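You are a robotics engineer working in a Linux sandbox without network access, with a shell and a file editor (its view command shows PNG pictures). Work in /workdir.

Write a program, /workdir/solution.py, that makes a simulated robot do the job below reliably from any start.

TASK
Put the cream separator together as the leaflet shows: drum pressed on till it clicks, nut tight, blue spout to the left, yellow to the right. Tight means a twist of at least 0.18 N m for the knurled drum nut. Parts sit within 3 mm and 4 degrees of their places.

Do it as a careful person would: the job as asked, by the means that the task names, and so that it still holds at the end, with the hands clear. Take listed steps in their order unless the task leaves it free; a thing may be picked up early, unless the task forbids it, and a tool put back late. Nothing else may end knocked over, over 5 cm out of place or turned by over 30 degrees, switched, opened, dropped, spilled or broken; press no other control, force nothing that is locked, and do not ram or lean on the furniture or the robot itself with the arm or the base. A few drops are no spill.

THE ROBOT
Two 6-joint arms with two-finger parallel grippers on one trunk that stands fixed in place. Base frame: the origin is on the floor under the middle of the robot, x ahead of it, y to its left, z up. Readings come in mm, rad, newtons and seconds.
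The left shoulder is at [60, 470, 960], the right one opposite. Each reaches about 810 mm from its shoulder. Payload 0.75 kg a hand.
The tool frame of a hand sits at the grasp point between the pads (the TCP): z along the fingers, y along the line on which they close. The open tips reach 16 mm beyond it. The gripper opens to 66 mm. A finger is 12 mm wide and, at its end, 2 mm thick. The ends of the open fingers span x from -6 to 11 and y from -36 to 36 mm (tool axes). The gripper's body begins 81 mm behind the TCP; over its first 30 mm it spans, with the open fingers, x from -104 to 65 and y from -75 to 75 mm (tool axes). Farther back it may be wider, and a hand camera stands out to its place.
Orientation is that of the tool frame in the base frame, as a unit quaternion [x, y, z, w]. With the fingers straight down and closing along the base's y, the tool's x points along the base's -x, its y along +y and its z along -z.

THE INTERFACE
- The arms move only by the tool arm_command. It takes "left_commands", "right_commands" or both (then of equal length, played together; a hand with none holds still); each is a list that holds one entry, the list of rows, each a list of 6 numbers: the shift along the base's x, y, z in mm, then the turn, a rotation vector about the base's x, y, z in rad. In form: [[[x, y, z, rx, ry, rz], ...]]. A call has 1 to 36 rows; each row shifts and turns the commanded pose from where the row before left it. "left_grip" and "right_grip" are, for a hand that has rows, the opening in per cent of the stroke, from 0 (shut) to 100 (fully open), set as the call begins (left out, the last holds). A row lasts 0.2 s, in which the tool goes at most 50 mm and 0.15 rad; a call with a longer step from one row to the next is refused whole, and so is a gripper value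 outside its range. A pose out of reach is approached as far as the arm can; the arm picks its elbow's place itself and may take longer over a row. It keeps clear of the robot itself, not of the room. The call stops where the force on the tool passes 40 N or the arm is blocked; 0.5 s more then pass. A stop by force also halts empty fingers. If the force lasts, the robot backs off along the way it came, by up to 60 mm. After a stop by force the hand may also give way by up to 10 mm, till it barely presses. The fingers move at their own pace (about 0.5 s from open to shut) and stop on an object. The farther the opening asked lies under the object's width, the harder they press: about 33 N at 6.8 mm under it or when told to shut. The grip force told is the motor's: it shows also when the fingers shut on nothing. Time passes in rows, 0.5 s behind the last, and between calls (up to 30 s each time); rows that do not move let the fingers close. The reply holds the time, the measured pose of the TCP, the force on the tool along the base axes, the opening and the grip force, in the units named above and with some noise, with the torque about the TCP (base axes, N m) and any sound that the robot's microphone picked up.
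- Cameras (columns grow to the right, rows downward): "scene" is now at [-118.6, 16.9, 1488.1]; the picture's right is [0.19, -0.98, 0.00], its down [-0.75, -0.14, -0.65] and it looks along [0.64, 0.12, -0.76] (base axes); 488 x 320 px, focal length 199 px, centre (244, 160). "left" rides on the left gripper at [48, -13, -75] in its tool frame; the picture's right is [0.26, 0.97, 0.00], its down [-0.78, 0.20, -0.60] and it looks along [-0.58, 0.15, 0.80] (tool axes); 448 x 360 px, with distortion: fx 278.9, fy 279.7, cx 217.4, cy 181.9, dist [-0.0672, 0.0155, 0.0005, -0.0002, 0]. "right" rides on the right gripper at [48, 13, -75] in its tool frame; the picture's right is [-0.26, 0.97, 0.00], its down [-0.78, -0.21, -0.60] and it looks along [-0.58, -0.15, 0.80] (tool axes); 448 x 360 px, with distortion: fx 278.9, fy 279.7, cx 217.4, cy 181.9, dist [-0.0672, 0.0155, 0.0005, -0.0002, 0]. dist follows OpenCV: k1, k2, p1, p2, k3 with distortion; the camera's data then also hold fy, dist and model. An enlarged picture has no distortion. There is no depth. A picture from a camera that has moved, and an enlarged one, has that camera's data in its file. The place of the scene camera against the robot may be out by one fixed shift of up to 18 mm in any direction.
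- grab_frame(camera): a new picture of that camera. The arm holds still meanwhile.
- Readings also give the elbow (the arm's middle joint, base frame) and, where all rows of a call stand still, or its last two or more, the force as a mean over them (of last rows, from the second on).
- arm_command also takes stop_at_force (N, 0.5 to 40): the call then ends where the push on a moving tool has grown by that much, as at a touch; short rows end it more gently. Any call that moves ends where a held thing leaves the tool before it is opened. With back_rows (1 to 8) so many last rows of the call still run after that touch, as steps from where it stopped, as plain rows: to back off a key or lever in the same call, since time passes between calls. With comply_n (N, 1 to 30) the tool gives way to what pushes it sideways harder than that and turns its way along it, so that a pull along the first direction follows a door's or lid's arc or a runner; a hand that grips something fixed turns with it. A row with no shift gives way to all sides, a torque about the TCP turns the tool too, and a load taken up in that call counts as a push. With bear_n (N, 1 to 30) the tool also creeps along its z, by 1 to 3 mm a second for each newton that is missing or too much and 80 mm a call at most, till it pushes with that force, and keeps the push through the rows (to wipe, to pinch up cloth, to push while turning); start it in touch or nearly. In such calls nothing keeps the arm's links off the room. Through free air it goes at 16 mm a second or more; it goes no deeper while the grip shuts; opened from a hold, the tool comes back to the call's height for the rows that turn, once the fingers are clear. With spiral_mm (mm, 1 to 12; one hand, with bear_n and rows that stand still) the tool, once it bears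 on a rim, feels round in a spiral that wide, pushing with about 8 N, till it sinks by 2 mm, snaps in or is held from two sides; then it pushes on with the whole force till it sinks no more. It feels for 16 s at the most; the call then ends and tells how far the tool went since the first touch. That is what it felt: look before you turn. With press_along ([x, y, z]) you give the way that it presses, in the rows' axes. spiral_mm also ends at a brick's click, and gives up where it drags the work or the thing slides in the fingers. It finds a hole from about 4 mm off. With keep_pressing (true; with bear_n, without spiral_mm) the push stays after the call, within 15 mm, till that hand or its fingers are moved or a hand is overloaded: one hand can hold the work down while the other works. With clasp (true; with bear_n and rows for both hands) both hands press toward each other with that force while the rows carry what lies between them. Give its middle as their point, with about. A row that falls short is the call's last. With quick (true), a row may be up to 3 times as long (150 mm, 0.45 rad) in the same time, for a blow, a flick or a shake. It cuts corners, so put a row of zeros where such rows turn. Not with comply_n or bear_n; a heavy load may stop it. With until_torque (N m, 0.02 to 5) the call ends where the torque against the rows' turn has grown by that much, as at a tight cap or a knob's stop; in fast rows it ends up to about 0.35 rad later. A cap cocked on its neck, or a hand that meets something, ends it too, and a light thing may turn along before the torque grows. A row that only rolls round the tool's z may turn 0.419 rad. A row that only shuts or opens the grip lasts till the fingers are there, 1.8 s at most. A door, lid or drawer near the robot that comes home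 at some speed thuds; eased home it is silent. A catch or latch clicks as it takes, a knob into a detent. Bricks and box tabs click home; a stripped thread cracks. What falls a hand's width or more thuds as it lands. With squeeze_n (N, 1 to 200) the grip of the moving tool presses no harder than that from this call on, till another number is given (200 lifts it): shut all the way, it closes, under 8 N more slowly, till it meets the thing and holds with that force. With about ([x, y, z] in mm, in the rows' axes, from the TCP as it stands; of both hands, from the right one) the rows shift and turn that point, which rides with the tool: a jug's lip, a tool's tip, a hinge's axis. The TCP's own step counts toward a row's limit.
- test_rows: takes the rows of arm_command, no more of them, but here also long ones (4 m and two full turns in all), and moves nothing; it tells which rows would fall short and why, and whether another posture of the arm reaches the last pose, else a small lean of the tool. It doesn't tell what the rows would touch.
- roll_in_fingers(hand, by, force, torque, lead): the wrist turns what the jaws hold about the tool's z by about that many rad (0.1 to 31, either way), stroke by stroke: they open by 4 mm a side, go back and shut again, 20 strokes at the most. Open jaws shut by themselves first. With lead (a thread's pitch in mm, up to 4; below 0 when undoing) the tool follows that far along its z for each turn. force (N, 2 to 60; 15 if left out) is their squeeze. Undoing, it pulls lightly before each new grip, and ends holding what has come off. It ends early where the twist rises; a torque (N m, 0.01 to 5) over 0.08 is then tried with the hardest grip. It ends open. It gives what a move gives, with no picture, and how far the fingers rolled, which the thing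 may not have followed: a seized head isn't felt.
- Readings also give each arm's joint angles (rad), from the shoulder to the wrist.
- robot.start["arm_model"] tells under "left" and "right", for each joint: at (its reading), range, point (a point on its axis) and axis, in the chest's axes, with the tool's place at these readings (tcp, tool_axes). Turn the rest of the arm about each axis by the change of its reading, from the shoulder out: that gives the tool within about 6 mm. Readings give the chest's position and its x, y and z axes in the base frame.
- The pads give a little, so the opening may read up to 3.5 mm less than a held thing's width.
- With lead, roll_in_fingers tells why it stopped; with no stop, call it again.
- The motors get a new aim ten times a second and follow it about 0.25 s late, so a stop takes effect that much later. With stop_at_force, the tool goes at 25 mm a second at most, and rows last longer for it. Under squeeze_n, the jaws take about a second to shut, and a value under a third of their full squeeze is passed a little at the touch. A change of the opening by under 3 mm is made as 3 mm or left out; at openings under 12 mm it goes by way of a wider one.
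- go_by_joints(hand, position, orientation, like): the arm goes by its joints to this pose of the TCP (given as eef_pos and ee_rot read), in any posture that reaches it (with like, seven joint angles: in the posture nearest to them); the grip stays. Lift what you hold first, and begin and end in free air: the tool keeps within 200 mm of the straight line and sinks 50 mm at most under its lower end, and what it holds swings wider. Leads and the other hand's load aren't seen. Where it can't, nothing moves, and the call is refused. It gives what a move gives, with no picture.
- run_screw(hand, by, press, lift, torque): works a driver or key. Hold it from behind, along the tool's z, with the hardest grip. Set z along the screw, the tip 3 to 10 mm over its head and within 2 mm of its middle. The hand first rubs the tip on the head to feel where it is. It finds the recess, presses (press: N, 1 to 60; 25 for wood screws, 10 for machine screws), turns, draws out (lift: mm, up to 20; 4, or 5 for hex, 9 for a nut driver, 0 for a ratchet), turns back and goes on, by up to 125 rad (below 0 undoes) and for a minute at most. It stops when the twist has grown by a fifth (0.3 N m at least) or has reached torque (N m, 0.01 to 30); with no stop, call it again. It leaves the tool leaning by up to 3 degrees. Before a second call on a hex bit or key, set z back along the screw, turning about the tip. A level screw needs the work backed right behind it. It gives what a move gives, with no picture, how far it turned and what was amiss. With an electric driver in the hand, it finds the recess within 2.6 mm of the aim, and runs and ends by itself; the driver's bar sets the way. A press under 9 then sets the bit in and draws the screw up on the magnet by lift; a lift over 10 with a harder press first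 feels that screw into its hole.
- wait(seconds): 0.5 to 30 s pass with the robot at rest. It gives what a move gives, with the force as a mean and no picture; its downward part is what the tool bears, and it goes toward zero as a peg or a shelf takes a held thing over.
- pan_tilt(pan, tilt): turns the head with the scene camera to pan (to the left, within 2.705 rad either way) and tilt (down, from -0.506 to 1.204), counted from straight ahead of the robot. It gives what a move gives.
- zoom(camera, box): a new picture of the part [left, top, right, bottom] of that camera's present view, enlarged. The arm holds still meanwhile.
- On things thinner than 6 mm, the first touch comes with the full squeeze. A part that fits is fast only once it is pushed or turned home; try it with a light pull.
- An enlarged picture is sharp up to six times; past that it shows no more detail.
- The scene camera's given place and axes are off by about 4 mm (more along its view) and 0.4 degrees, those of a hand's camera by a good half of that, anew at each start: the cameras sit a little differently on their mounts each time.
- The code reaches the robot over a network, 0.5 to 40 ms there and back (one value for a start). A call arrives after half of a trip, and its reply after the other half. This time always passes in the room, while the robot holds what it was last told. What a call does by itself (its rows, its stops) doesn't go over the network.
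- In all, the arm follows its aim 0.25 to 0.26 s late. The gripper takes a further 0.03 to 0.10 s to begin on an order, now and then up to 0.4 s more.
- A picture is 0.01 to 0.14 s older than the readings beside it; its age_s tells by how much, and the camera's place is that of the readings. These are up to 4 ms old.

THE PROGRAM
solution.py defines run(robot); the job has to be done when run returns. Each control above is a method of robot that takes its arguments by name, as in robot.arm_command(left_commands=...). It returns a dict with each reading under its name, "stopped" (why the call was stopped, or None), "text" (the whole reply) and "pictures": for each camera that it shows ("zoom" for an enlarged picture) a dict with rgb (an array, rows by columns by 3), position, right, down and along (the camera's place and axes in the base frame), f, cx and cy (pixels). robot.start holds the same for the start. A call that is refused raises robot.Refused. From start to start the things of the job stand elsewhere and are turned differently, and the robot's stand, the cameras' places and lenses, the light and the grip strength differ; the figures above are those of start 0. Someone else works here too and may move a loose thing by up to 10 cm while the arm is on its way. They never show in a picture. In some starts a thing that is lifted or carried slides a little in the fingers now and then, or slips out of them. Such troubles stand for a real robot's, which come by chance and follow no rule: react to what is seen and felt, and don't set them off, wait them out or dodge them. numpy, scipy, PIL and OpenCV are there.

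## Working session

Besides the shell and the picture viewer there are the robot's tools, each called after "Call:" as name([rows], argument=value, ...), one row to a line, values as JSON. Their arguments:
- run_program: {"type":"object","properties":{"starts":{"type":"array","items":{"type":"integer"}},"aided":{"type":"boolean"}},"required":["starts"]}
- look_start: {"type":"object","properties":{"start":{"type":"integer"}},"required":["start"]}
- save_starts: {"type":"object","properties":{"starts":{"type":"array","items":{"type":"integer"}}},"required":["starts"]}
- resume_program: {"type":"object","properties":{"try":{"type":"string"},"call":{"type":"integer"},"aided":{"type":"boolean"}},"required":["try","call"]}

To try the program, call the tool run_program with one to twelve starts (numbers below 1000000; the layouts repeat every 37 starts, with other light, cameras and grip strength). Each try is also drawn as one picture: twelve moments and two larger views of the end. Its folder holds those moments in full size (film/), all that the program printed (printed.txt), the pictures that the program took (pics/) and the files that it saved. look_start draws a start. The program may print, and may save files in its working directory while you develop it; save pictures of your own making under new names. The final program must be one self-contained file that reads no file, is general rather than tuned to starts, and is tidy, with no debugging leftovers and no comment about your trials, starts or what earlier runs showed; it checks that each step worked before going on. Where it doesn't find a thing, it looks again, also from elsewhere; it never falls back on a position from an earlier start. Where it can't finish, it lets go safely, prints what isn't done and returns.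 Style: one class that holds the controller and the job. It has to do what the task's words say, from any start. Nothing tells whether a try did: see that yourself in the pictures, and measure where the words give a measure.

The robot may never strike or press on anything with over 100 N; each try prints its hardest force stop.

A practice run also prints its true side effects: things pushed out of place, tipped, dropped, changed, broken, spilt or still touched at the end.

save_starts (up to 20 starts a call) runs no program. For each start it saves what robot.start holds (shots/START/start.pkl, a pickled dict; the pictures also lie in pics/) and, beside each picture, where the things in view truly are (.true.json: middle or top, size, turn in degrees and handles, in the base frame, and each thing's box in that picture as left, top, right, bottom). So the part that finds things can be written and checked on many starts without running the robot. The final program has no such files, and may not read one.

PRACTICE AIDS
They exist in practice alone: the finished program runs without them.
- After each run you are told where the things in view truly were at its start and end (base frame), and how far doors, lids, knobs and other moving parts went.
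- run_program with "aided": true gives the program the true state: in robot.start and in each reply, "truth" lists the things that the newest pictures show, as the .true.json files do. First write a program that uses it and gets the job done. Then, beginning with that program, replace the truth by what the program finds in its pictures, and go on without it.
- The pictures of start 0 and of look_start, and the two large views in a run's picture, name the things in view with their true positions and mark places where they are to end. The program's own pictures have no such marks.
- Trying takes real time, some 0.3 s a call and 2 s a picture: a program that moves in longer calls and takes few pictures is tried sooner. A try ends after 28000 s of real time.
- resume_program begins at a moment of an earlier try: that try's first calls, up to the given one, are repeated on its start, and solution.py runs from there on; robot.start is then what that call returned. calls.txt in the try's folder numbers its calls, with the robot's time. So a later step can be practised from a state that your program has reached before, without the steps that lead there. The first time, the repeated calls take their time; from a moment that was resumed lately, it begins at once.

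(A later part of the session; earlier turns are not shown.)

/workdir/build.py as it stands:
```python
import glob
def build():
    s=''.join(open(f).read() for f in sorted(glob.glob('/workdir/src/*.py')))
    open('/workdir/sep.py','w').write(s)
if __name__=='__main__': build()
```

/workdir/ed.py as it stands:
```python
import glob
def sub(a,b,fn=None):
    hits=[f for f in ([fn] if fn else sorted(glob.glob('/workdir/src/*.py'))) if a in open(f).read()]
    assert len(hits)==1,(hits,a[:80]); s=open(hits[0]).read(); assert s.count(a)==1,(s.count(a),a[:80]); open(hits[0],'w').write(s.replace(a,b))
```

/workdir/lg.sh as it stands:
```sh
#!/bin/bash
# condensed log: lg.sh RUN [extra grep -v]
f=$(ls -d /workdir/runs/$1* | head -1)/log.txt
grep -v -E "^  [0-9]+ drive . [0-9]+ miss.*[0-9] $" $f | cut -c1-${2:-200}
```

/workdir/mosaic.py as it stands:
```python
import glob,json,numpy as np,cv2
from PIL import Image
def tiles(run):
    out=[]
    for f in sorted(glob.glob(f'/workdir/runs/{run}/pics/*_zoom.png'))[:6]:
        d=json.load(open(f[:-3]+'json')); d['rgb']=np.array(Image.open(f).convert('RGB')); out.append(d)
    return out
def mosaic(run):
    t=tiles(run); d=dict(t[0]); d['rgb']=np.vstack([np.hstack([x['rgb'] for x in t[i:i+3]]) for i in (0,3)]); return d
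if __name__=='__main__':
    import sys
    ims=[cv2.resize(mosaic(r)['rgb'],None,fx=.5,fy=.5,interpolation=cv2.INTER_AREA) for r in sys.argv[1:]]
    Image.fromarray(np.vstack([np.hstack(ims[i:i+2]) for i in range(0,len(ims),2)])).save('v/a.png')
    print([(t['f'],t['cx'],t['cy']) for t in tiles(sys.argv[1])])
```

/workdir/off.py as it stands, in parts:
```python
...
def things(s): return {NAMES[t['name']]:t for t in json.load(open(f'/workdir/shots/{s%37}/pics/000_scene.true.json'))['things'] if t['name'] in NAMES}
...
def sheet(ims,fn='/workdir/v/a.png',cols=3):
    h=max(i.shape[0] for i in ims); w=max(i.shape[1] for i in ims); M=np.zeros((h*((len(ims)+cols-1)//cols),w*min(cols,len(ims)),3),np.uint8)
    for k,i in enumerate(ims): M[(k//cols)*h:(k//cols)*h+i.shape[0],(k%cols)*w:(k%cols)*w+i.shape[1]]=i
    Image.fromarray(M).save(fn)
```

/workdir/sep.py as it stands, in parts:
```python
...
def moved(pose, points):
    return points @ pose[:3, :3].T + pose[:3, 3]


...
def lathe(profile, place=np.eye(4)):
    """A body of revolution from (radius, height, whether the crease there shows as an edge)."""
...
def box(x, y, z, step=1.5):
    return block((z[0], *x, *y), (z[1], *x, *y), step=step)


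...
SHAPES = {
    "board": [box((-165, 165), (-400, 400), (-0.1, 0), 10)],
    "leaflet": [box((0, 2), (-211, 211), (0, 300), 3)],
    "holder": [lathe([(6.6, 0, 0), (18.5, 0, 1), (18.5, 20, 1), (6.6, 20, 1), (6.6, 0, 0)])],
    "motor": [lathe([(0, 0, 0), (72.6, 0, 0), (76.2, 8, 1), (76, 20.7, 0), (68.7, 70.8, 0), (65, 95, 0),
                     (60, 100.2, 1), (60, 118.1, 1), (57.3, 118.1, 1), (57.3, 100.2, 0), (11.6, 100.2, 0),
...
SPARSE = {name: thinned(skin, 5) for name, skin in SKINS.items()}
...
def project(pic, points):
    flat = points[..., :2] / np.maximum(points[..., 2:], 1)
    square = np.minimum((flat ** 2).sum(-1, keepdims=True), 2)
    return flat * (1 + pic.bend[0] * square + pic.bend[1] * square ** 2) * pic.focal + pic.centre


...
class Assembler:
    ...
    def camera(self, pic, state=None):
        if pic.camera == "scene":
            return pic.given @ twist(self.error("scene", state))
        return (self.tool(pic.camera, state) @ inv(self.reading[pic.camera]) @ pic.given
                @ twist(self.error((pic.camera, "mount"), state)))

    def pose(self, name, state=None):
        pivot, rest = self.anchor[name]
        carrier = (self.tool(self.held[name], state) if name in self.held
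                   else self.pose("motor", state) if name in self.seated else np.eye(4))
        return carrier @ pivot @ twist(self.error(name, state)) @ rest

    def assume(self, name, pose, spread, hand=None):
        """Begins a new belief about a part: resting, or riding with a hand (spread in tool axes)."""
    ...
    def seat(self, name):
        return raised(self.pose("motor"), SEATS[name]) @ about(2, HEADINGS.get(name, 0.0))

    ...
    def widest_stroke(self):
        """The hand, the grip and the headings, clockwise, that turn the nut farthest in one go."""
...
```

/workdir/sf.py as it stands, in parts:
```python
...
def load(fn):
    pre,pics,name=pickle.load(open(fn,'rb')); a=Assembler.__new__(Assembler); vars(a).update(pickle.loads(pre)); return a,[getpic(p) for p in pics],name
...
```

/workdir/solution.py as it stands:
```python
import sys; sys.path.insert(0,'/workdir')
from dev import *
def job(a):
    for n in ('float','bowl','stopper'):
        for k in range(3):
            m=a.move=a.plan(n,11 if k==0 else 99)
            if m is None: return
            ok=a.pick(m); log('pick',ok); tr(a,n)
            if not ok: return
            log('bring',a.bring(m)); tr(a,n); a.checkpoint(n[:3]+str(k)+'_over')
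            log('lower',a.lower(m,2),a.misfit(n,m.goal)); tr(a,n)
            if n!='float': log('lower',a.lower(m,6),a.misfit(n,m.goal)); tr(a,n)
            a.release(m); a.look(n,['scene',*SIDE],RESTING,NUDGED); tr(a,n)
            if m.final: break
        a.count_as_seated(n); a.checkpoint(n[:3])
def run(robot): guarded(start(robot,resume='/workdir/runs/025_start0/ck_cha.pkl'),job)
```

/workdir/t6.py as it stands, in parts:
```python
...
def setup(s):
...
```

View /workdir/v/a.png

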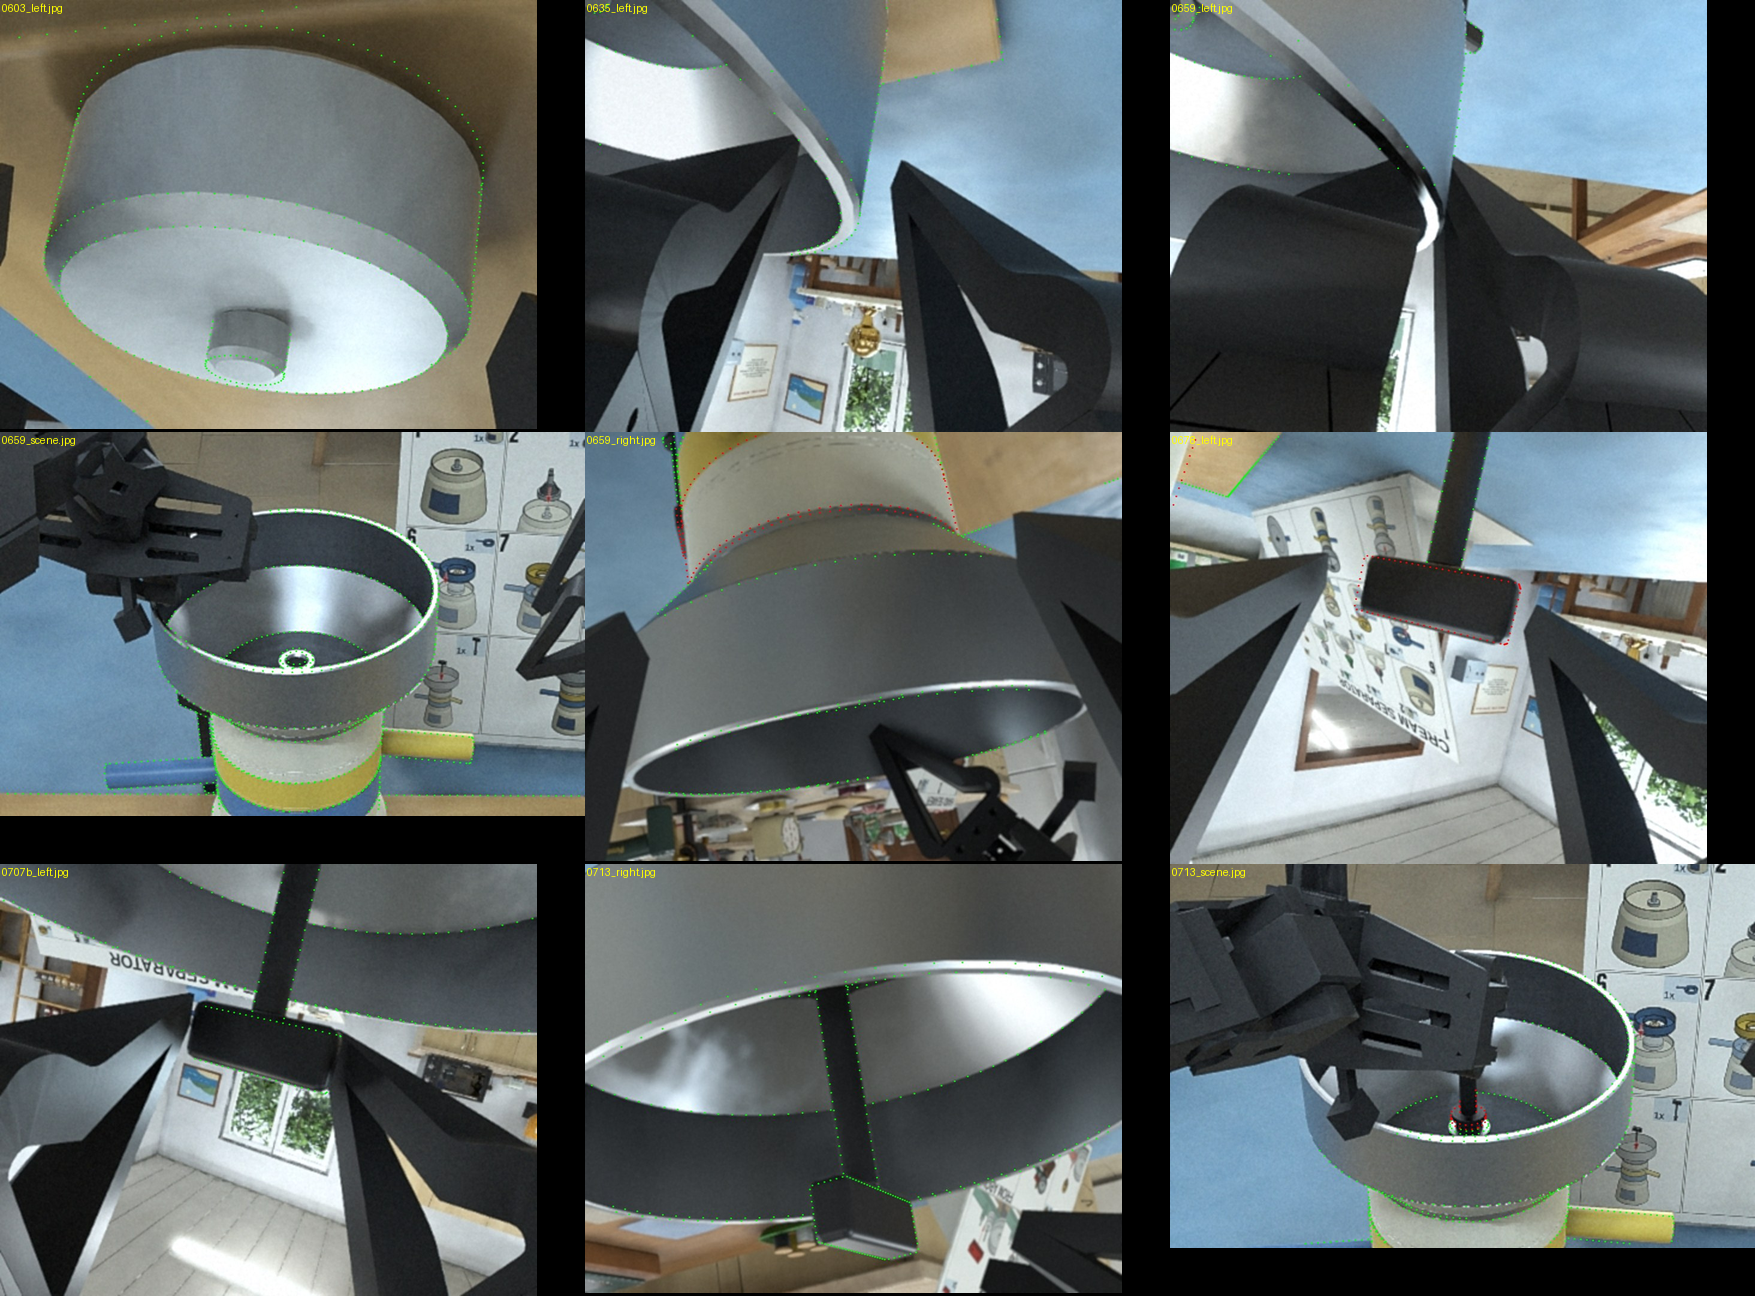

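```bash
cd /workdir; python - <<'E'
from off import *
for s in (0,2,3,5):
    t=things(s)
    for n in ('float','bowl','stopper','chamber'): print(s,n,{k:v for k,v in t[n].items() if k not in('box','name')})
E
python - <<'E'
from ed import sub
sub('''[lathe([(0, 0, 0), (21.6, 0, 1), (21.6, 16.5, 1), (19.7, 18.5, 1), (4, 18.5, 0), (4, 23.5, 1),
                     (0, 23.5, 0)])]''','''[lathe([(0, 0, 0), (19.6, 0, 0), (21.6, 2, 1), (21.6, 16.1, 1), (19.6, 18.1, 1), (4, 18.1, 0),
                     (4, 22.1, 0), (3, 23.1, 1), (0, 23.1, 0)])]''')
sub("box((-21.3, 21.3), (-5.4, 5.4), (88.3, 103.4))","box((-20.7, 20.7), (-4.7, 4.7), (90.3, 103.7))")
sub("(4.6, 88, 0), (0, 88, 0)","(4.6, 90, 0), (0, 90, 0)")
sub('"stopper": 213.5','"stopper": 214.0')
E
OMP_NUM_THREADS=1 python sf.py 025/530-595 026/596-620 026/631-714 2>&1 | grep -E "^[0-9]|^float|^bowl|^stopper|^chamber"
```

```text
0 float {'centre': [408.0, 403.0, 769.0], 'size': [43.0, 43.0, 23.0], 'yaw': 18.0, 'tilt': 0, 'foot_top_z': [758.0, 781.0]}
0 bowl {'centre': [580.0, 323.0, 800.0], 'size': [184.0, 184.0, 84.0], 'yaw': -90.0, 'tilt': 0, 'foot_top_z': [758.0, 842.0]}
0 stopper {'centre': [695.0, 107.0, 802.0], 'size': [44.0, 20.0, 104.0], 'yaw': -122.0, 'tilt': 0, 'foot_top_z': [750.0, 854.0]}
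0 chamber {'centre': [420.0, 197.0, 779.0], 'size': [120.0, 120.0, 42.0], 'yaw': -90.0, 'tilt': 0, 'foot_top_z': [758.0, 800.0]}
2 float {'centre': [365.0, 304.0, 769.0], 'size': [43.0, 43.0, 23.0], 'yaw': -177.0, 'tilt': 0, 'foot_top_z': [758.0, 781.0]}
2 bowl {'centre': [601.0, 286.0, 800.0], 'size': [184.0, 184.0, 84.0], 'yaw': -44.0, 'tilt': 0, 'foot_top_z': [758.0, 842.0]}
2 stopper {'centre': [628.0, -70.0, 810.0], 'size': [44.0, 20.0, 104.0], 'yaw': -53.0, 'tilt': 0, 'foot_top_z': [758.0, 862.0]}
2 chamber {'centre': [355.0, 171.0, 779.0], 'size': [120.0, 120.0, 42.0], 'yaw': 45.0, 'tilt': 0, 'foot_top_z': [758.0, 800.0]}
3 float {'centre': [395.0, 285.0, 769.0], 'size': [43.0, 43.0, 23.0], 'yaw': 126.0, 'tilt': 0, 'foot_top_z': [758.0, 781.0]}
3 bowl {'centre': [568.0, 226.0, 800.0], 'size': [184.0, 184.0, 84.0], 'yaw': -13.0, 'tilt': 0, 'foot_top_z': [758.0, 842.0]}
3 stopper {'centre': [637.0, 70.0, 802.0], 'size': [44.0, 20.0, 104.0], 'yaw': 109.0, 'tilt': 0, 'foot_top_z': [750.0, 854.0]}
3 chamber {'centre': [366.0, 129.0, 779.0], 'size': [120.0, 120.0, 42.0], 'yaw': -21.0, 'tilt': 0, 'foot_top_z': [758.0, 800.0]}
5 float {'centre': [421.0, 237.0, 769.0], 'size': [43.0, 43.0, 23.0], 'yaw': 118.0, 'tilt': 0, 'foot_top_z': [758.0, 781.0]}
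5 bowl {'centre': [580.0, 173.0, 800.0], 'size': [184.0, 184.0, 84.0], 'yaw': -90.0, 'tilt': 0, 'foot_top_z': [758.0, 842.0]}
5 stopper {'centre': [672.0, 0.0, 810.0], 'size': [44.0, 20.0, 104.0], 'yaw': -107.0, 'tilt': 0, 'foot_top_z': [758.0, 862.0]}
5 chamber {'centre': [373.0, 84.0, 779.0], 'size': [120.0, 120.0, 42.0], 'yaw': 149.0, 'tilt': 0, 'foot_top_z': [758.0, 800.0]}
38
0 0.68 blu:69 bluS:81 blu1S:79 boa:96 boaS:96 bow:56 bowS:68 cha:57 chaS:73 cov:79 covS:56 dru:65 druS:41 flo:85 floS:63 hol:72 holS:72 mot:50 motS:78 nut:55 nutS:53 sto:69 stoS:67 sto1:50 sto1S:56 yel:72 yelS:77 yel1:31 yel1S:65
1 0.57 blu:70 bluS:81 blu1S:84 boa:96 boaS:96 bow:61 bowS:70 cha:59 chaS:73 cov:77 covS:61 dru:66 druS:34 flo:87 floS:68 hol:74 holS:73 mot:50 motS:79 nut:62 nutS:60 sto:70 stoS:67 sto1:53 sto1S:65 yel:75 yelS:78 yel1:47 yel1S:66
2 0.44 blu:71 bluS:82 blu1S:85 boa:96 boaS:96 bow:65 bowS:73 cha:61 chaS:73 cov:76 covS:66 dru:66 druS:38 flo:87 floS:64 hol:73 holS:74 mot:51 motS:79 nut:61 nutS:58 sto:71 stoS:69 sto1:53 sto1S:66 yel:76 yelS:77 yel1:47 yel1S:66
3 0.37 blu:71 bluS:82 blu1S:85 boa:97 boaS:96 bow:68 bowS:74 cha:61 chaS:72 cov:76 covS:66 dru:67 druS:40 flo:87 floS:64 hol:74 holS:74 mot:52 motS:79 nut:61 nutS:59 sto:73 stoS:69 sto1:53 sto1S:67 yel:77 yelS:76 yel1:55 yel1S:66
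4 0.29 blu:70 bluS:82 blu1S:85 boa:97 boaS:96 bow:70 bowS:75 cha:62 chaS:73 cov:75 covS:65 dru:68 druS:39 flo:87 floS:70 hol:74 holS:74 mot:52 motS:80 nut:64 nutS:57 sto:76 stoS:69 sto1:52 sto1S:66 yel:78 yelS:76 yel1:55 yel1S:67
5 0.17 blu:70 bluS:83 blu1S:85 boa:97 boaS:96 bow:70 bowS:75 cha:62 chaS:72 cov:76 covS:66 dru:66 druS:40 flo:87 floS:68 hol:74 holS:74 mot:53 motS:80 nut:62 nutS:58 sto:77 stoS:70 sto1:52 sto1S:67 yel:79 yelS:76 yel1:52 yel1S:67
chamber 0 (0.0,0.0) (54.5,0.0) (54.5,6.6) (60.2,6.6)81 -77- (60.2,42.2)68 (57.1,42.2)61 (57.1,11.0) (26.3,11.0) -66- (26.3,23.9)38 (23.5,23.9)70 (23.5,11.0) (0.0,11.0) 
float 0 (0.0,0.0) (19.6,0.0) -84- (21.6,2.9)87 -95- (21.6,16.9)87 -90- (19.6,19.0)86 (3.9,19.0) -96- (3.9,22.1) (3.0,24.0)75 (0.0,24.0) 
bowl 0 (0.0,0.0) (54.8,0.0)68 (54.8,6.7) (57.1,6.7) -71- (91.8,42.1)62 -75- (91.8,83.9)54 (88.1,83.9)82 (88.1,42.8)88 (57.0,10.2)81 (11.8,10.2) -47- (11.8,26.4)78 (7.8,26.4)75 (7.8,10.2) (0.0,10.2) 
stopper 0 (0.0,0.0) (5.6,0.0)73 -71- (5.6,18.8) (9.9,18.8)53 (9.9,19.0)31 (4.7,19.0) -84- (4.7,90.0) (0.0,90.0) 
```

```bash
cd /workdir; python - <<'E'
from off import *
from sf import load
ims=[]
for f in ['026_start0/ov/0692','026_start0/ov/0698','026_start0/ov/0713','026_start0/ov/0683','026_start0/ov/0674','025_start0/ov/0594']:
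    try: a,pics,name=load(f'runs/{f}.pkl')
    except Exception as e: print(e); continue
    for p in pics:
        px=project(p,moved(inv(a.camera(p))@a.pose('stopper'),SPARSE['stopper'])); lo=np.maximum(px.min(0)-15,0).astype(int); hi=np.minimum(px.max(0)+15,p.size).astype(int)
        if (hi-lo).min()<20: continue
        im=p.rgb[lo[1]:hi[1],lo[0]:hi[0]]; k=min(600/im.shape[0],330/im.shape[1]); im=(255*(im/255.)**.6).astype(np.uint8)
        ims.append(cv2.resize(im,None,fx=k,fy=k,interpolation=cv2.INTER_CUBIC))
sheet(ims,cols=6)
E
```

```text
(no output)
```

View /workdir/v/a.png

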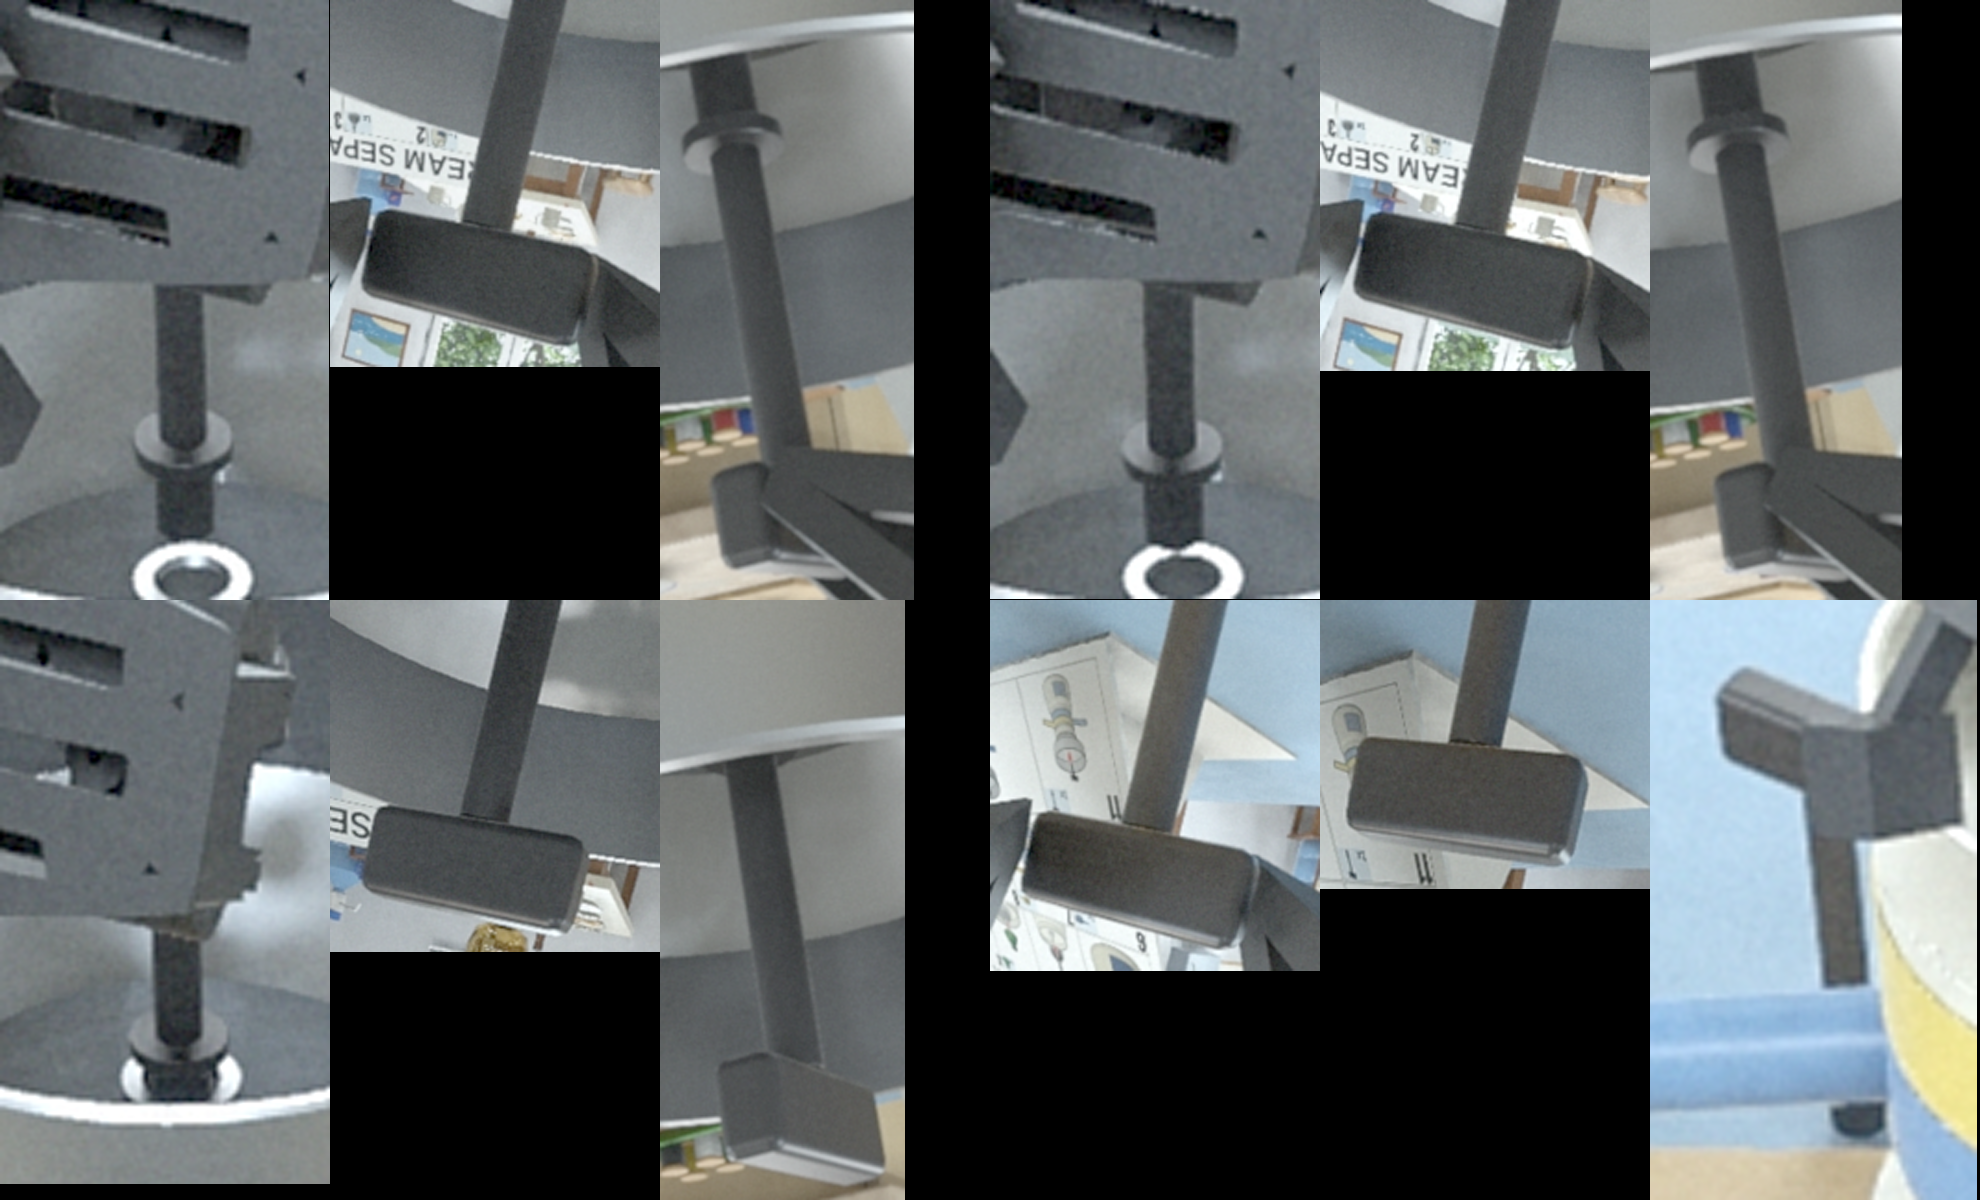

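```bash
cd /workdir; cat runs/022_start0/solution.py; ./lg.sh 022 170 | grep -v "grip" | awk 'NR<14 || /TRUE|!|stroke/' | cut -c1-190 | head -70; cat runs/023_start0/solution.py;  ./lg.sh 023 190 | head -40
```

```text
import sys; sys.path.insert(0,'/workdir')
from dev import *
def tr(a): 
    T=a.robot.truth; return ' '.join(f"{n} {T[n]['centre'][2]} y{T[n]['yaw']} t{T[n]['tilt']}" for n in ('nut','drum','cover'))
def job(a):
    h,kind,H=a.widest_stroke(); log(h,np.degrees(np.arccos(-kind.tools[0][2,2])),np.degrees(H[[0,-1]])); a.park(OTHER[h])
    Q=a.arc(h,kind,H); mid=len(Q)//2; T=a.links(h,Q[mid])[5]; out=a.way_in(h,T,kind.opening,a.terrain())
    a.travel(h,a.solve(h,out),kind.opening); a.look('nut',[h],RESTING); a.slide(h,T); a.drive(h,Q[mid::-1])
    for k in range(30):
        a.look('nut',[h],(.1,.1,1,.003,.003,0),around=moved(a.pose('cover'),SPARSE['cover'])); Q=a.arc(h,kind,H); a.settle(h,a.links(h,Q[0])[5],1.2,1.5)
        w=a.grip(h,0); m0=a.now[h+'_moment']; ok=a.drive(h,Q[1:],push=2,learn=False,until_torque=.3); log('STROKE',k,m0,a.now[h+'_moment'],tr(a))
        if not ok:
            a.checkpoint('nut_stop'); a.look('nut',[h],(.1,.1,1,.003,.003,0)); log(tr(a)); break
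        a.grip(h,kind.opening); a.drive(h,Q[-2::-1])
        if k==7: a.checkpoint('nut8')
def run(robot): guarded(start(robot,resume='/workdir/runs/021_start0/ck_nut1.pkl'),job)
left 52.5 [  8.42 -91.58]
 0261 match nut q0.78 L:mot40,nut78/218 (0.3 -0.3 172.5 tilt 0.6 -0.3) err[ 0.4 -0.3 -0.5] tt0
 0264 match nut q0.55 L:dru37,nut56/109 (0.3 -0.2 172.7 tilt 0.6 -0.2) err[ 0.4 -0.2 -0.3] tt0
  271 drive l 20 miss [0.2 0.9 -1.8|0.5 0.1 0.6] F [-8  4  1] w27.7 {'push': 2, 'learn': False, 'until_torque': 0.3}
STROKE 0 [0.01, -0.08, -0.04] [-0.02, -0.13, 0.04] nut 936.0 y-147.0 t0 drum 899.0 y-10.0 t0 cover 898.0 y70.0 t0
 0274 match nut q0.56 L:nut57/109 (0.3 -0.2 172.2 tilt 0.7 -0.1) err[ 0.4 -0.2  0.2] tt0
  279 drive l 20 miss [-0.6 -0.3 -2.2|0.3 -0.3 0.9] F [-8  3  2] w27.7 {'push': 2, 'learn': False, 'until_torque': 0.3}
STROKE 1 [-0.05, -0.15, -0.11] [0.0, -0.21, 0.13] nut 936.0 y112.0 t0 drum 899.0 y-10.0 t0 cover 898.0 y70.0 t0
 0282 match nut q0.56 L:dru30,nut56/107 (0.2 -0.2 171.7 tilt 0.7 -0.1) err[ 0.3 -0.2 -0.3] tt0
  285 drive l 20 miss [-0.5 -0.2 -0.6|0.0 -0.3 0.9] F [-7  3  2] w27.4 {'push': 2, 'learn': False, 'until_torque': 0.3}
STROKE 2 [-0.11, 0.07, 0.0] [0.07, -0.12, 0.11] nut 935.0 y14.0 t0 drum 899.0 y-10.0 t0 cover 898.0 y70.0 t0
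 0288 match nut q0.54 L:dru38,cov46,nut55/109 (0.2 -0.2 171.3 tilt 0.6 -0.0) err[ 0.3 -0.2  0.3] tt0
  290 drive l 20 miss [-0.2 0.7 -1.2|0.3 0.0 0.3] F [-10   4   2] w27.7 {'push': 2, 'learn': False, 'until_torque': 0.3}
   !415 arm_command stopped in row 17 (left hand): the torque grew by the amount asked; the commanded pose is now the measured one stopped in row 17 (left hand): the torq
import sys; sys.path.insert(0,'/workdir')
from dev import *
def tr(a): 
    T=a.robot.truth; return ' '.join(f"{n} {T[n]['centre']} y{T[n]['yaw']}" for n in ('nut','drum','motor'))
def job(a):
    h,kind,H=a.widest_stroke(); a.grip(h,40); log(a.now['left_eef_pos']); Q=a.arc(h,kind,H); a.drive(h,Q[14:8:-1]); log(tr(a))
    a.assume('nut',a.pose('nut'),(3,3,.5,0,0,0)); a.assume('cover',a.pose('cover'),(3,3,.5,0,0,0))
    for tq in (.3,.5,.8,None):
        Q=a.arc(h,kind,H); a.settle(h,a.links(h,Q[7])[5]); a.grip(h,0); r0=a.reading[h]; log('M',a.now['left_moment'])
        P=frame(a.pose('motor')[:3,3]+(-3.5,-2,0)); T=a.tool(h)
        for k in range(5):
            ok=a.drive(h,list(a.solve(h,P@about(2,-np.radians([5*k+5]))@inv(P)@T)),push=2,learn=False,**({'until_torque':tq} if tq else {}))
            a.snap('scene',[200,130,281,183]); log('  TQ',tq,'turned %.1f'%np.degrees(untwist(a.reading[h]@inv(r0))[5]),a.now['left_moment'],tr(a))
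            if not ok: break
        a.grip(h,40)
def run(robot): guarded(start(robot,resume='/workdir/runs/022_start0/ck_nut_stop.pkl'),job)
  417 grip l 40 -> 40.3 f0.0
[558.3, 24.4, 935.6]
nut [561.0, 23.0, 926.0] y-33.0 drum [561.0, 23.0, 899.0] y-13.0 motor [561.0, 23.0, 820.0] y-93.0
  423 grip l 0 -> 27.7 f32.5
M [-0.13, 0.12, 0.03]
  424 drive l 1 miss [0.7 -0.4 -0.3|-0.1 -0.1 0.1] F [ 2 -2  5] w27.7 {'push': 2, 'learn': False, 'until_torque': 0.3}
  TQ 0.3 turned -4.9 [0.08, -0.08, 0.39] nut [561.0, 23.0, 926.0] y-33.0 drum [561.0, 23.0, 899.0] y-13.0 motor [561.0, 23.0, 820.0] y-93.0
  426 drive l 1 miss [1.0 -1.1 -0.7|-0.1 -0.4 0.1] F [ 0 -3  6] w27.7 {'push': 2, 'learn': False, 'until_torque': 0.3}
  TQ 0.3 turned -9.9 [0.17, 0.01, 0.23] nut [561.0, 23.0, 926.0] y-33.0 drum [561.0, 23.0, 899.0] y-13.0 motor [561.0, 23.0, 820.0] y-93.0
  428 drive l 1 miss [1.3 -1.7 -0.6|-0.2 -0.5 -0.1] F [ 3 -5  5] w27.4 {'push': 2, 'learn': False, 'until_torque': 0.3}
  TQ 0.3 turned -15.1 [0.19, -0.14, 0.17] nut [561.0, 23.0, 926.0] y-33.0 drum [561.0, 23.0, 899.0] y-13.0 motor [561.0, 23.0, 820.0] y-93.0
  430 drive l 1 miss [0.8 -1.3 -0.5|-0.2 -0.7 0.4] F [ 0 -2  4] w27.0 {'push': 2, 'learn': False, 'until_torque': 0.3}
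  TQ 0.3 turned -19.7 [0.05, -0.2, 0.2] nut [561.0, 23.0, 926.0] y-33.0 drum [561.0, 23.0, 899.0] y-13.0 motor [561.0, 23.0, 820.0] y-93.0
  432 drive l 1 miss [-0.7 -0.7 -0.5|-0.3 -0.4 0.6] F [ 0 -2  2] w27.0 {'push': 2, 'learn': False, 'until_torque': 0.3}
  TQ 0.3 turned -24.5 [-0.01, -0.2, 0.28] nut [561.0, 23.0, 926.0] y-34.0 drum [561.0, 23.0, 899.0] y-14.0 motor [561.0, 23.0, 820.0] y-94.0
  434 grip l 40 -> 40.3 f0.1
  438 grip l 0 -> 27.7 f32.9
M [0.02, 0.06, 0.08]
  439 drive l 1 miss [0.9 -0.6 -0.5|0.1 -0.0 0.5] F [ 1 -2  5] w27.7 {'push': 2, 'learn': False, 'until_torque': 0.5}
  TQ 0.5 turned -4.5 [0.03, 0.06, 0.3] nut [561.0, 23.0, 926.0] y-34.0 drum [561.0, 23.0, 899.0] y-14.0 motor [561.0, 23.0, 820.0] y-94.0
  441 drive l 1 miss [1.5 -1.4 -0.4|-0.2 -0.3 -0.1] F [ 3 -4  5] w27.4 {'push': 2, 'learn': False, 'until_torque': 0.5}
  TQ 0.5 turned -10.1 [-0.03, 0.13, -0.07] nut [561.0, 23.0, 926.0] y-34.0 drum [561.0, 23.0, 899.0] y-14.0 motor [561.0, 23.0, 820.0] y-94.0
  443 drive l 1 miss [1.7 -2.3 -0.7|-0.1 -0.5 -0.2] F [ 5 -7  5] w27.4 {'push': 2, 'learn': False, 'until_torque': 0.5}
  TQ 0.5 turned -15.2 [0.17, -0.07, 0.02] nut [561.0, 23.0, 926.0] y-34.0 drum [561.0, 23.0, 899.0] y-14.0 motor [561.0, 23.0, 820.0] y-94.0
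  445 drive l 1 miss [1.1 -1.9 -0.9|-0.3 -0.7 -0.1] F [ 4 -5  3] w27.0 {'push': 2, 'learn': False, 'until_torque': 0.5}
  TQ 0.5 turned -20.1 [0.11, -0.25, 0.24] nut [561.0, 23.0, 926.0] y-34.0 drum [561.0, 23.0, 899.0] y-14.0 motor [561.0, 23.0, 820.0] y-94.0
  447 drive l 1 miss [-1.0 -1.5 -0.7|-0.1 -0.8 0.1] F [ 2 -4  1] w27.0 {'push': 2, 'learn': False, 'until_torque': 0.5}
  TQ 0.5 turned -24.9 [-0.08, -0.27, 0.06] nut [560.0, 23.0, 926.0] y-35.0 drum [560.0, 23.0, 899.0] y-14.0 motor [560.0, 22.0, 820.0] y-95.0
  449 grip l 40 -> 40.3 f0.2
  453 grip l 0 -> 27.4 f33.3
M [0.12, -0.02, 0.23]
  454 drive l 1 miss [0.9 -0.6 -0.4|-0.3 -0.2 0.4] F [ 1 -3  7] w27.7 {'push': 2, 'learn': False, 'until_torque': 0.8}
  TQ 0.8 turned -4.6 [0.09, 0.05, 0.35] nut [560.0, 22.0, 926.0] y-35.0 drum [560.0, 22.0, 899.0] y-15.0 motor [560.0, 22.0, 820.0] y-95.0
  456 drive l 1 miss [1.5 -1.4 -0.8|-0.1 -0.1 0.0] F [ 3 -4  6] w27.4 {'push': 2, 'learn': False, 'until_torque': 0.8}
  TQ 0.8 turned -10.0 [0.06, -0.01, 0.23] nut [560.0, 22.0, 926.0] y-35.0 drum [560.0, 22.0, 899.0] y-15.0 motor [560.0, 22.0, 820.0] y-95.0
  458 drive l 1 miss [1.8 -2.2 -0.7|-0.3 -0.5 0.1] F [ 8 -9  5] w27.0 {'push': 2, 'learn': False, 'until_torque': 0.8}
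  TQ 0.8 turned -15.0 [0.07, -0.04, 0.15] nut [560.0, 22.0, 926.0] y-35.0 drum [560.0, 22.0, 899.0] y-15.0 motor [560.0, 22.0, 820.0] y-95.0
  460 drive l 1 miss [0.9 -2.0 -0.9|-0.2 -0.7 -0.1] F [ 7 -8  6] w27.4 {'push': 2, 'learn': False, 'until_torque': 0.8}
  TQ 0.8 turned -20.1 [0.08, -0.16, 0.12] nut [560.0, 22.0, 926.0] y-35.0 drum [560.0, 22.0, 899.0] y-15.0 motor [560.0, 22.0, 820.0] y-95.0
  462 drive l 1 miss [-1.9 -2.4 -0.9|-0.0 -0.8 -0.4] F [ 2 -4  2] w27.0 {'push': 2, 'learn': False, 'until_torque': 0.8}
```

```bash
cd /workdir; grep STROKE runs/022_start0/log.txt | cut -c1-130; grep "match nut" runs/022_start0/log.txt | cut -c1-130 | awk 'NR%3==0'; python - <<'E'
import pickle
R=pickle.load(open('runs/022_start0/rec.pkl','rb'))
print([(n,k[:3],round(r['real'],1),r.get('t')) for n,k,kw,r in R if 281<n<296])
E
python - <<'E'
from t6 import *
for s in range(37):
    a=setup(s)
    for k in list(SEATS)[:4]: a.assume(k,a.seat(k),[0]*6)
    r=a.widest_stroke(); print(s,a.pose('motor')[:2,3],r and (r[0][0],round(np.degrees(np.arccos(-r[1].tools[0][2,2]))),np.degrees(r[2][0]-r[2][-1]).round()),end=' | ')
E
```

```text
STROKE 0 [0.01, -0.08, -0.04] [-0.02, -0.13, 0.04] nut 936.0 y-147.0 t0 drum 899.0 y-10.0 t0 cover 898.0 y70.0 t0
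STROKE 1 [-0.05, -0.15, -0.11] [0.0, -0.21, 0.13] nut 936.0 y112.0 t0 drum 899.0 y-10.0 t0 cover 898.0 y70.0 t0
STROKE 2 [-0.11, 0.07, 0.0] [0.07, -0.12, 0.11] nut 935.0 y14.0 t0 drum 899.0 y-10.0 t0 cover 898.0 y70.0 t0
STROKE 3 [0.05, -0.08, -0.06] [-0.01, -0.14, 0.1] nut 935.0 y-84.0 t0 drum 899.0 y-10.0 t0 cover 898.0 y70.0 t0
STROKE 4 [0.13, 0.12, -0.11] [0.05, -0.17, 0.13] nut 934.0 y175.0 t0 drum 899.0 y-10.0 t0 cover 898.0 y70.0 t0
STROKE 5 [-0.05, 0.13, 0.06] [0.0, -0.08, 0.17] nut 934.0 y75.0 t0 drum 899.0 y-10.0 t0 cover 898.0 y70.0 t0
STROKE 6 [-0.13, -0.19, -0.03] [-0.06, -0.14, 0.11] nut 933.0 y-20.0 t0 drum 899.0 y-10.0 t0 cover 898.0 y70.0 t0
STROKE 7 [0.0, 0.15, 0.0] [0.04, -0.24, 0.13] nut 933.0 y-121.0 t0 drum 899.0 y-11.0 t0 cover 898.0 y70.0 t0
STROKE 8 [0.24, 0.12, 0.08] [-0.27, -0.17, 0.07] nut 932.0 y138.0 t0 drum 899.0 y-11.0 t0 cover 898.0 y69.0 t0
STROKE 9 [-0.12, 0.06, -0.12] [-0.07, -0.22, 0.12] nut 932.0 y44.0 t0 drum 899.0 y-11.0 t0 cover 898.0 y69.0 t0
STROKE 10 [0.04, -0.13, -0.06] [-0.03, -0.1, 0.09] nut 931.0 y-49.0 t0 drum 899.0 y-11.0 t0 cover 898.0 y69.0 t0
STROKE 11 [-0.03, -0.17, -0.09] [-0.19, -0.27, 0.08] nut 931.0 y-147.0 t0 drum 899.0 y-11.0 t0 cover 898.0 y69.0 t0
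STROKE 12 [-0.15, -0.13, -0.02] [-0.08, -0.07, 0.11] nut 930.0 y110.0 t0 drum 899.0 y-11.0 t0 cover 898.0 y69.0 t0
STROKE 13 [0.11, 0.02, 0.08] [-0.14, -0.19, 0.08] nut 930.0 y14.0 t0 drum 899.0 y-12.0 t0 cover 898.0 y69.0 t0
STROKE 14 [-0.17, -0.16, -0.07] [-0.06, -0.14, 0.12] nut 929.0 y-79.0 t0 drum 899.0 y-12.0 t0 cover 898.0 y69.0 t0
STROKE 15 [0.03, 0.04, 0.05] [-0.16, -0.17, 0.11] nut 929.0 y-178.0 t0 drum 899.0 y-12.0 t0 cover 898.0 y69.0 t0
STROKE 16 [0.08, 0.12, 0.09] [-0.19, -0.19, 0.12] nut 928.0 y78.0 t0 drum 899.0 y-12.0 t0 cover 898.0 y69.0 t0
STROKE 17 [0.0, -0.02, -0.03] [0.12, -0.02, 0.13] nut 928.0 y-18.0 t0 drum 899.0 y-12.0 t0 cover 898.0 y68.0 t0
STROKE 18 [-0.09, 0.02, 0.01] [-0.05, -0.21, 0.08] nut 927.0 y-117.0 t0 drum 899.0 y-12.0 t0 cover 898.0 y68.0 t0
STROKE 19 [0.04, 0.11, 0.18] [-0.12, -0.21, 0.13] nut 927.0 y137.0 t0 drum 899.0 y-13.0 t0 cover 898.0 y68.0 t0
STROKE 20 [-0.16, -0.11, -0.04] [-0.12, -0.12, 0.0] nut 926.0 y41.0 t0 drum 899.0 y-13.0 t0 cover 898.0 y68.0 t0
STROKE 21 [-0.1, -0.11, -0.08] [0.04, 0.02, -0.27] nut 926.0 y-33.0 t0 drum 899.0 y-13.0 t0 cover 898.0 y68.0 t0
 0274 match nut q0.56 L:nut57/109 (0.3 -0.2 172.2 tilt 0.7 -0.1) err[ 0.4 -0.2  0.2] tt0
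 0293 match nut q0.54 L:dru42,cov43,nut55/109 (0.2 -0.2 170.9 tilt 0.7 0.0) err[ 0.3 -0.1 -0.1] tt0
 0309 match nut q0.57 L:dru48,cov45,nut58/109 (0.2 -0.2 169.4 tilt 0.6 0.2) err[ 0.2 -0.1  0.4] tt0
 0335 match nut q0.57 L:cov43,nut58/109 (0.1 -0.2 168.2 tilt 0.6 0.4) err[ 0.1 -0.1  0.2] tt0
 0357 match nut q0.58 L:dru34,cov37,nut58/109 (-0.0 -0.1 166.9 tilt 0.5 0.4) err[ 0.  -0.   0.8] tt0
 0378 match nut q0.68 L:cov44,nut68/132 (-0.1 -0.0 165.4 tilt 0.4 0.4) err[-0.   0.   0.4] tt0
 0400 match nut q0.64 L:mot50,cov41,nut64/136 (-0.2 0.0 164.2 tilt 0.4 0.4) err[-0.1  0.1  1.2] tt0
 0417 match nut q0.89 L:nut90/82 (-0.4 -0.0 162.5 tilt 0.3 0.2) err[-0.4 -0.   0.5] tt0
0 [565.  25.] ('l', 52, np.float64(100.0)) | 1 [ 515. -125.] ('r', 30, np.float64(170.0)) | 2 [515. -25.] ('r', 45, np.float64(120.0)) | 3 [515. -75.] ('r', 45, np.float64(150.0)) | 4 [515. -25.] ('r', 45, np.float64(120.0)) | 5 [ 565. -125.] ('r', 45, np.float64(140.0)) | 6 [565. -75.] ('r', 45, np.float64(120.0)) | 7 [ 565. -125.] ('r', 45, np.float64(140.0)) | 8 [515. -25.] ('r', 45, np.float64(120.0)) | 9 [515. -25.] ('r', 45, np.float64(120.0)) | 10 [515. -25.] ('r', 45, np.float64(120.0)) | 11 [515. -25.] ('r', 45, np.float64(120.0)) | 12 [515. -25.] ('r', 45, np.float64(120.0)) | 13 [515. -25.] ('r', 45, np.float64(120.0)) | 14 [515. -25.] ('r', 45, np.float64(120.0)) | 15 [515. -25.] ('r', 45, np.float64(120.0)) | 16 [565.  75.] ('l', 45, np.float64(120.0)) | 17 [515.  75.] ('l', 45, np.float64(150.0)) | 18 [515. -25.] ('r', 45, np.float64(120.0)) | 19 [565.  75.] ('l', 45, np.float64(120.0)) | 20 [615. -25.] ('r', 52, np.float64(70.0)) | 21 [515. -25.] ('r', 45, np.float64(120.0)) | 22 [515.  25.] ('l', 45, np.float64(120.0)) | 23 [515. -25.] ('r', 45, np.float64(120.0)) | 24 [515.  25.] ('l', 45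, np.float64(120.0)) | 25 [ 515. -125.] ('r', 30, np.float64(170.0)) | 26 [515. -25.] ('r', 45, np.float64(120.0)) | 27 [515. -25.] ('r', 45, np.float64(120.0)) | 28 [565. -75.] ('r', 45, np.float64(120.0)) | 29 [465. -75.] ('r', 30, np.float64(170.0)) | 30 [ 515. -125.] ('r', 30, np.float64(170.0)) | 31 [515. -25.] ('r', 45, np.float64(120.0)) | 32 [515.  25.] ('l', 45, np.float64(120.0)) | 33 [565. -75.] ('r', 45, np.float64(120.0)) | 34 [515. -75.] ('r', 45, np.float64(150.0)) | 35 [515. -75.] ('r', 45, np.float64(150.0)) | 36 [515. -25.] ('r', 45, np.float64(120.0)) | Traceback (most recent call last):
  File "<stdin>", line 3, in <module>
KeyError: 'real'
```

```bash
cd /workdir; cp -r src old/src_2100; grep -n -E "drum|snap" runs/020_start0/log.txt | cut -c1-170 | tail -22; python - <<'E'
import pickle,glob
for f in sorted(glob.glob('runs/*/rec.pkl')):
    try: R=pickle.load(open(f,'rb'))
    except Exception: continue
    w=[r[h+'_gripper_width'] for e in R for r in [e[-1]] if isinstance(r,dict) for h in('left','right') if h+'_gripper_width' in r and r[h+'_gripper_width']<1.8]
    if w: print(f,sorted(set(w)))
E
python - <<'E'
from off import *
from sf import load
import glob
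f=sorted(glob.glob('runs/024_start0/ov/*[0-9].pkl'))
for x in f:
    a,pics,name=load(x)
    for p in pics:
        if p.camera=='scene': print(x,name,p.focal)
E
```

```text
4: 0130 match drum q0.57 S:sto42,dru71/102 L:dru61/239 R:mot46,sto31,dru49/290 (0.6 -0.0 106.7 tilt -0.1 0.1) err[0.5 0.1 0.2] tt0
5:CHECKPOINT drum call 131
runs/024_start0/ov/0420.pkl motor [1027.9 1027.9]
runs/024_start0/ov/0452.pkl blue spout [1180.2 1180.2]
runs/024_start0/ov/0456.pkl blue spout [1180.2 1180.2]
runs/024_start0/ov/0459.pkl blue spout [1180.2 1180.2]
runs/024_start0/ov/0465.pkl blue spout [1180.2 1180.2]
runs/024_start0/ov/0484.pkl yellow spout [1180.2 1180.2]
runs/024_start0/ov/0490.pkl yellow spout [1180.2 1180.2]
runs/024_start0/ov/0495.pkl yellow spout [1180.2 1180.2]
runs/024_start0/ov/0499.pkl yellow spout [1180.2 1180.2]
runs/024_start0/ov/0505.pkl yellow spout [1180.2 1180.2]
```

```bash
cd /workdir; for r in 017 018 019 020; do echo == $r; grep -v "drive . [0-9]* miss.*[0-9] $" runs/$r*/log.txt | grep -E "drum|snap|push" | cut -c1-165 | tail -9; done; python - <<'E'
from off import *
from sf import load
ims=[]
for x in ['024_start0/ov/0420','024_start0/ov/0456']:
    a,pics,name=load(f'runs/{x}.pkl'); p=[p for p in pics if p.camera=='scene'][0]
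    im=cv2.resize(p.rgb,None,fx=2,fy=2,interpolation=cv2.INTER_CUBIC)
    for z in (20,30,40,50,60,70):
        r=np.interp(z,*SHAPES['motor'][0].profile[2:6,::-1].T); an=np.radians(np.arange(120,241,5))
        for q in project(p,moved(inv(a.camera(p))@a.pose('motor'),np.c_[r*np.cos(an),r*np.sin(an),0*an+z])): cv2.circle(im,tuple(np.round((q*2+.5)*16).astype(int)),16,(255,0,0),-1,cv2.LINE_AA,4)
    ims.append(im)
sheet(ims,cols=2)
E
```

```text
== 017
== 018
== 019
 0107 match drum q0.65 S:dru76/62 L:dru75/159 R:mot46,sto25,dru54/206 (0.3 0.1 107.6 tilt -0.4 0.5) err[0.  0.4 0.1] tt0
  108 drive l 1 miss [0.3 0.4 1.1|0.0 -0.1 0.1] F [-1  1 14] w12.9 {'push': 20, 'learn': False}
 0111 match drum q0.65 S:dru77/61 L:dru73/159 R:mot43,sto26,dru55/205 (0.3 0.1 107.5 tilt -0.3 0.4) err[0.1 0.4 0. ] tt0
  112 drive l 1 miss [0.3 0.6 0.9|0.0 -0.1 0.1] F [ 1  0 17] w12.9 {'push': 25, 'learn': False}
 0115 match drum q0.63 S:dru77/61 L:dru68/157 R:mot42,sto30,dru56/204 (0.3 0.1 107.4 tilt -0.4 0.6) err[0.1 0.5 0.9] tt0
   !116 arm_command None heard: snap
  116 drive l 1 miss [0.4 0.5 0.1|0.1 -0.0 0.1] F [-1  1 18] w12.9 {'push': 30, 'learn': False}
 0119 match drum q0.66 S:dru78/62 L:dru70/160 R:mot47,sto28,dru59/205 (0.5 -0.0 106.6 tilt -0.5 0.6) err[0.3 0.4 0.1] tt0
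 0123 match drum q0.67 S:dru79/62 L:dru74/162 R:mot46,sto28,dru57/205 (0.5 0.0 106.7 tilt -0.4 0.5) err[0.2 0.3 0.2] tt0
== 020
 0130 match drum q0.57 S:sto42,dru71/102 L:dru61/239 R:mot46,sto31,dru49/290 (0.6 -0.0 106.7 tilt -0.1 0.1) err[0.5 0.1 0.2] tt0
CHECKPOINT drum call 131
  156 drive l 4 miss [0.3 -0.2 4.3|-0.1 -0.2 0.2] F [ 0 -1  5] w20.5 {'push': 2, 'learn': False}
  160 drive l 2 miss [0.0 0.2 2.1|0.0 -0.2 0.0] F [-2  1  7] w20.5 {'push': 7, 'learn': False}
  194 drive l 3 miss [0.1 0.0 1.2|0.3 0.1 -0.2] F [ 2 -2  4] w33.8 {'push': 2, 'learn': False}
  198 drive l 1 miss [0.1 0.3 0.7|0.0 0.1 -0.1] F [-2 -1  9] w33.8 {'push': 7, 'learn': False}
  238 drive r 3 miss [0.5 0.5 11.3|0.2 -0.8 0.1] F [-5 -5 12] w27.7 {'push': 2, 'learn': False}
  242 drive r 2 miss [-0.2 -0.1 10.7|-0.0 -0.1 -0.3] F [-7 -7 14] w27.7 {'push': 7, 'learn': False}
```

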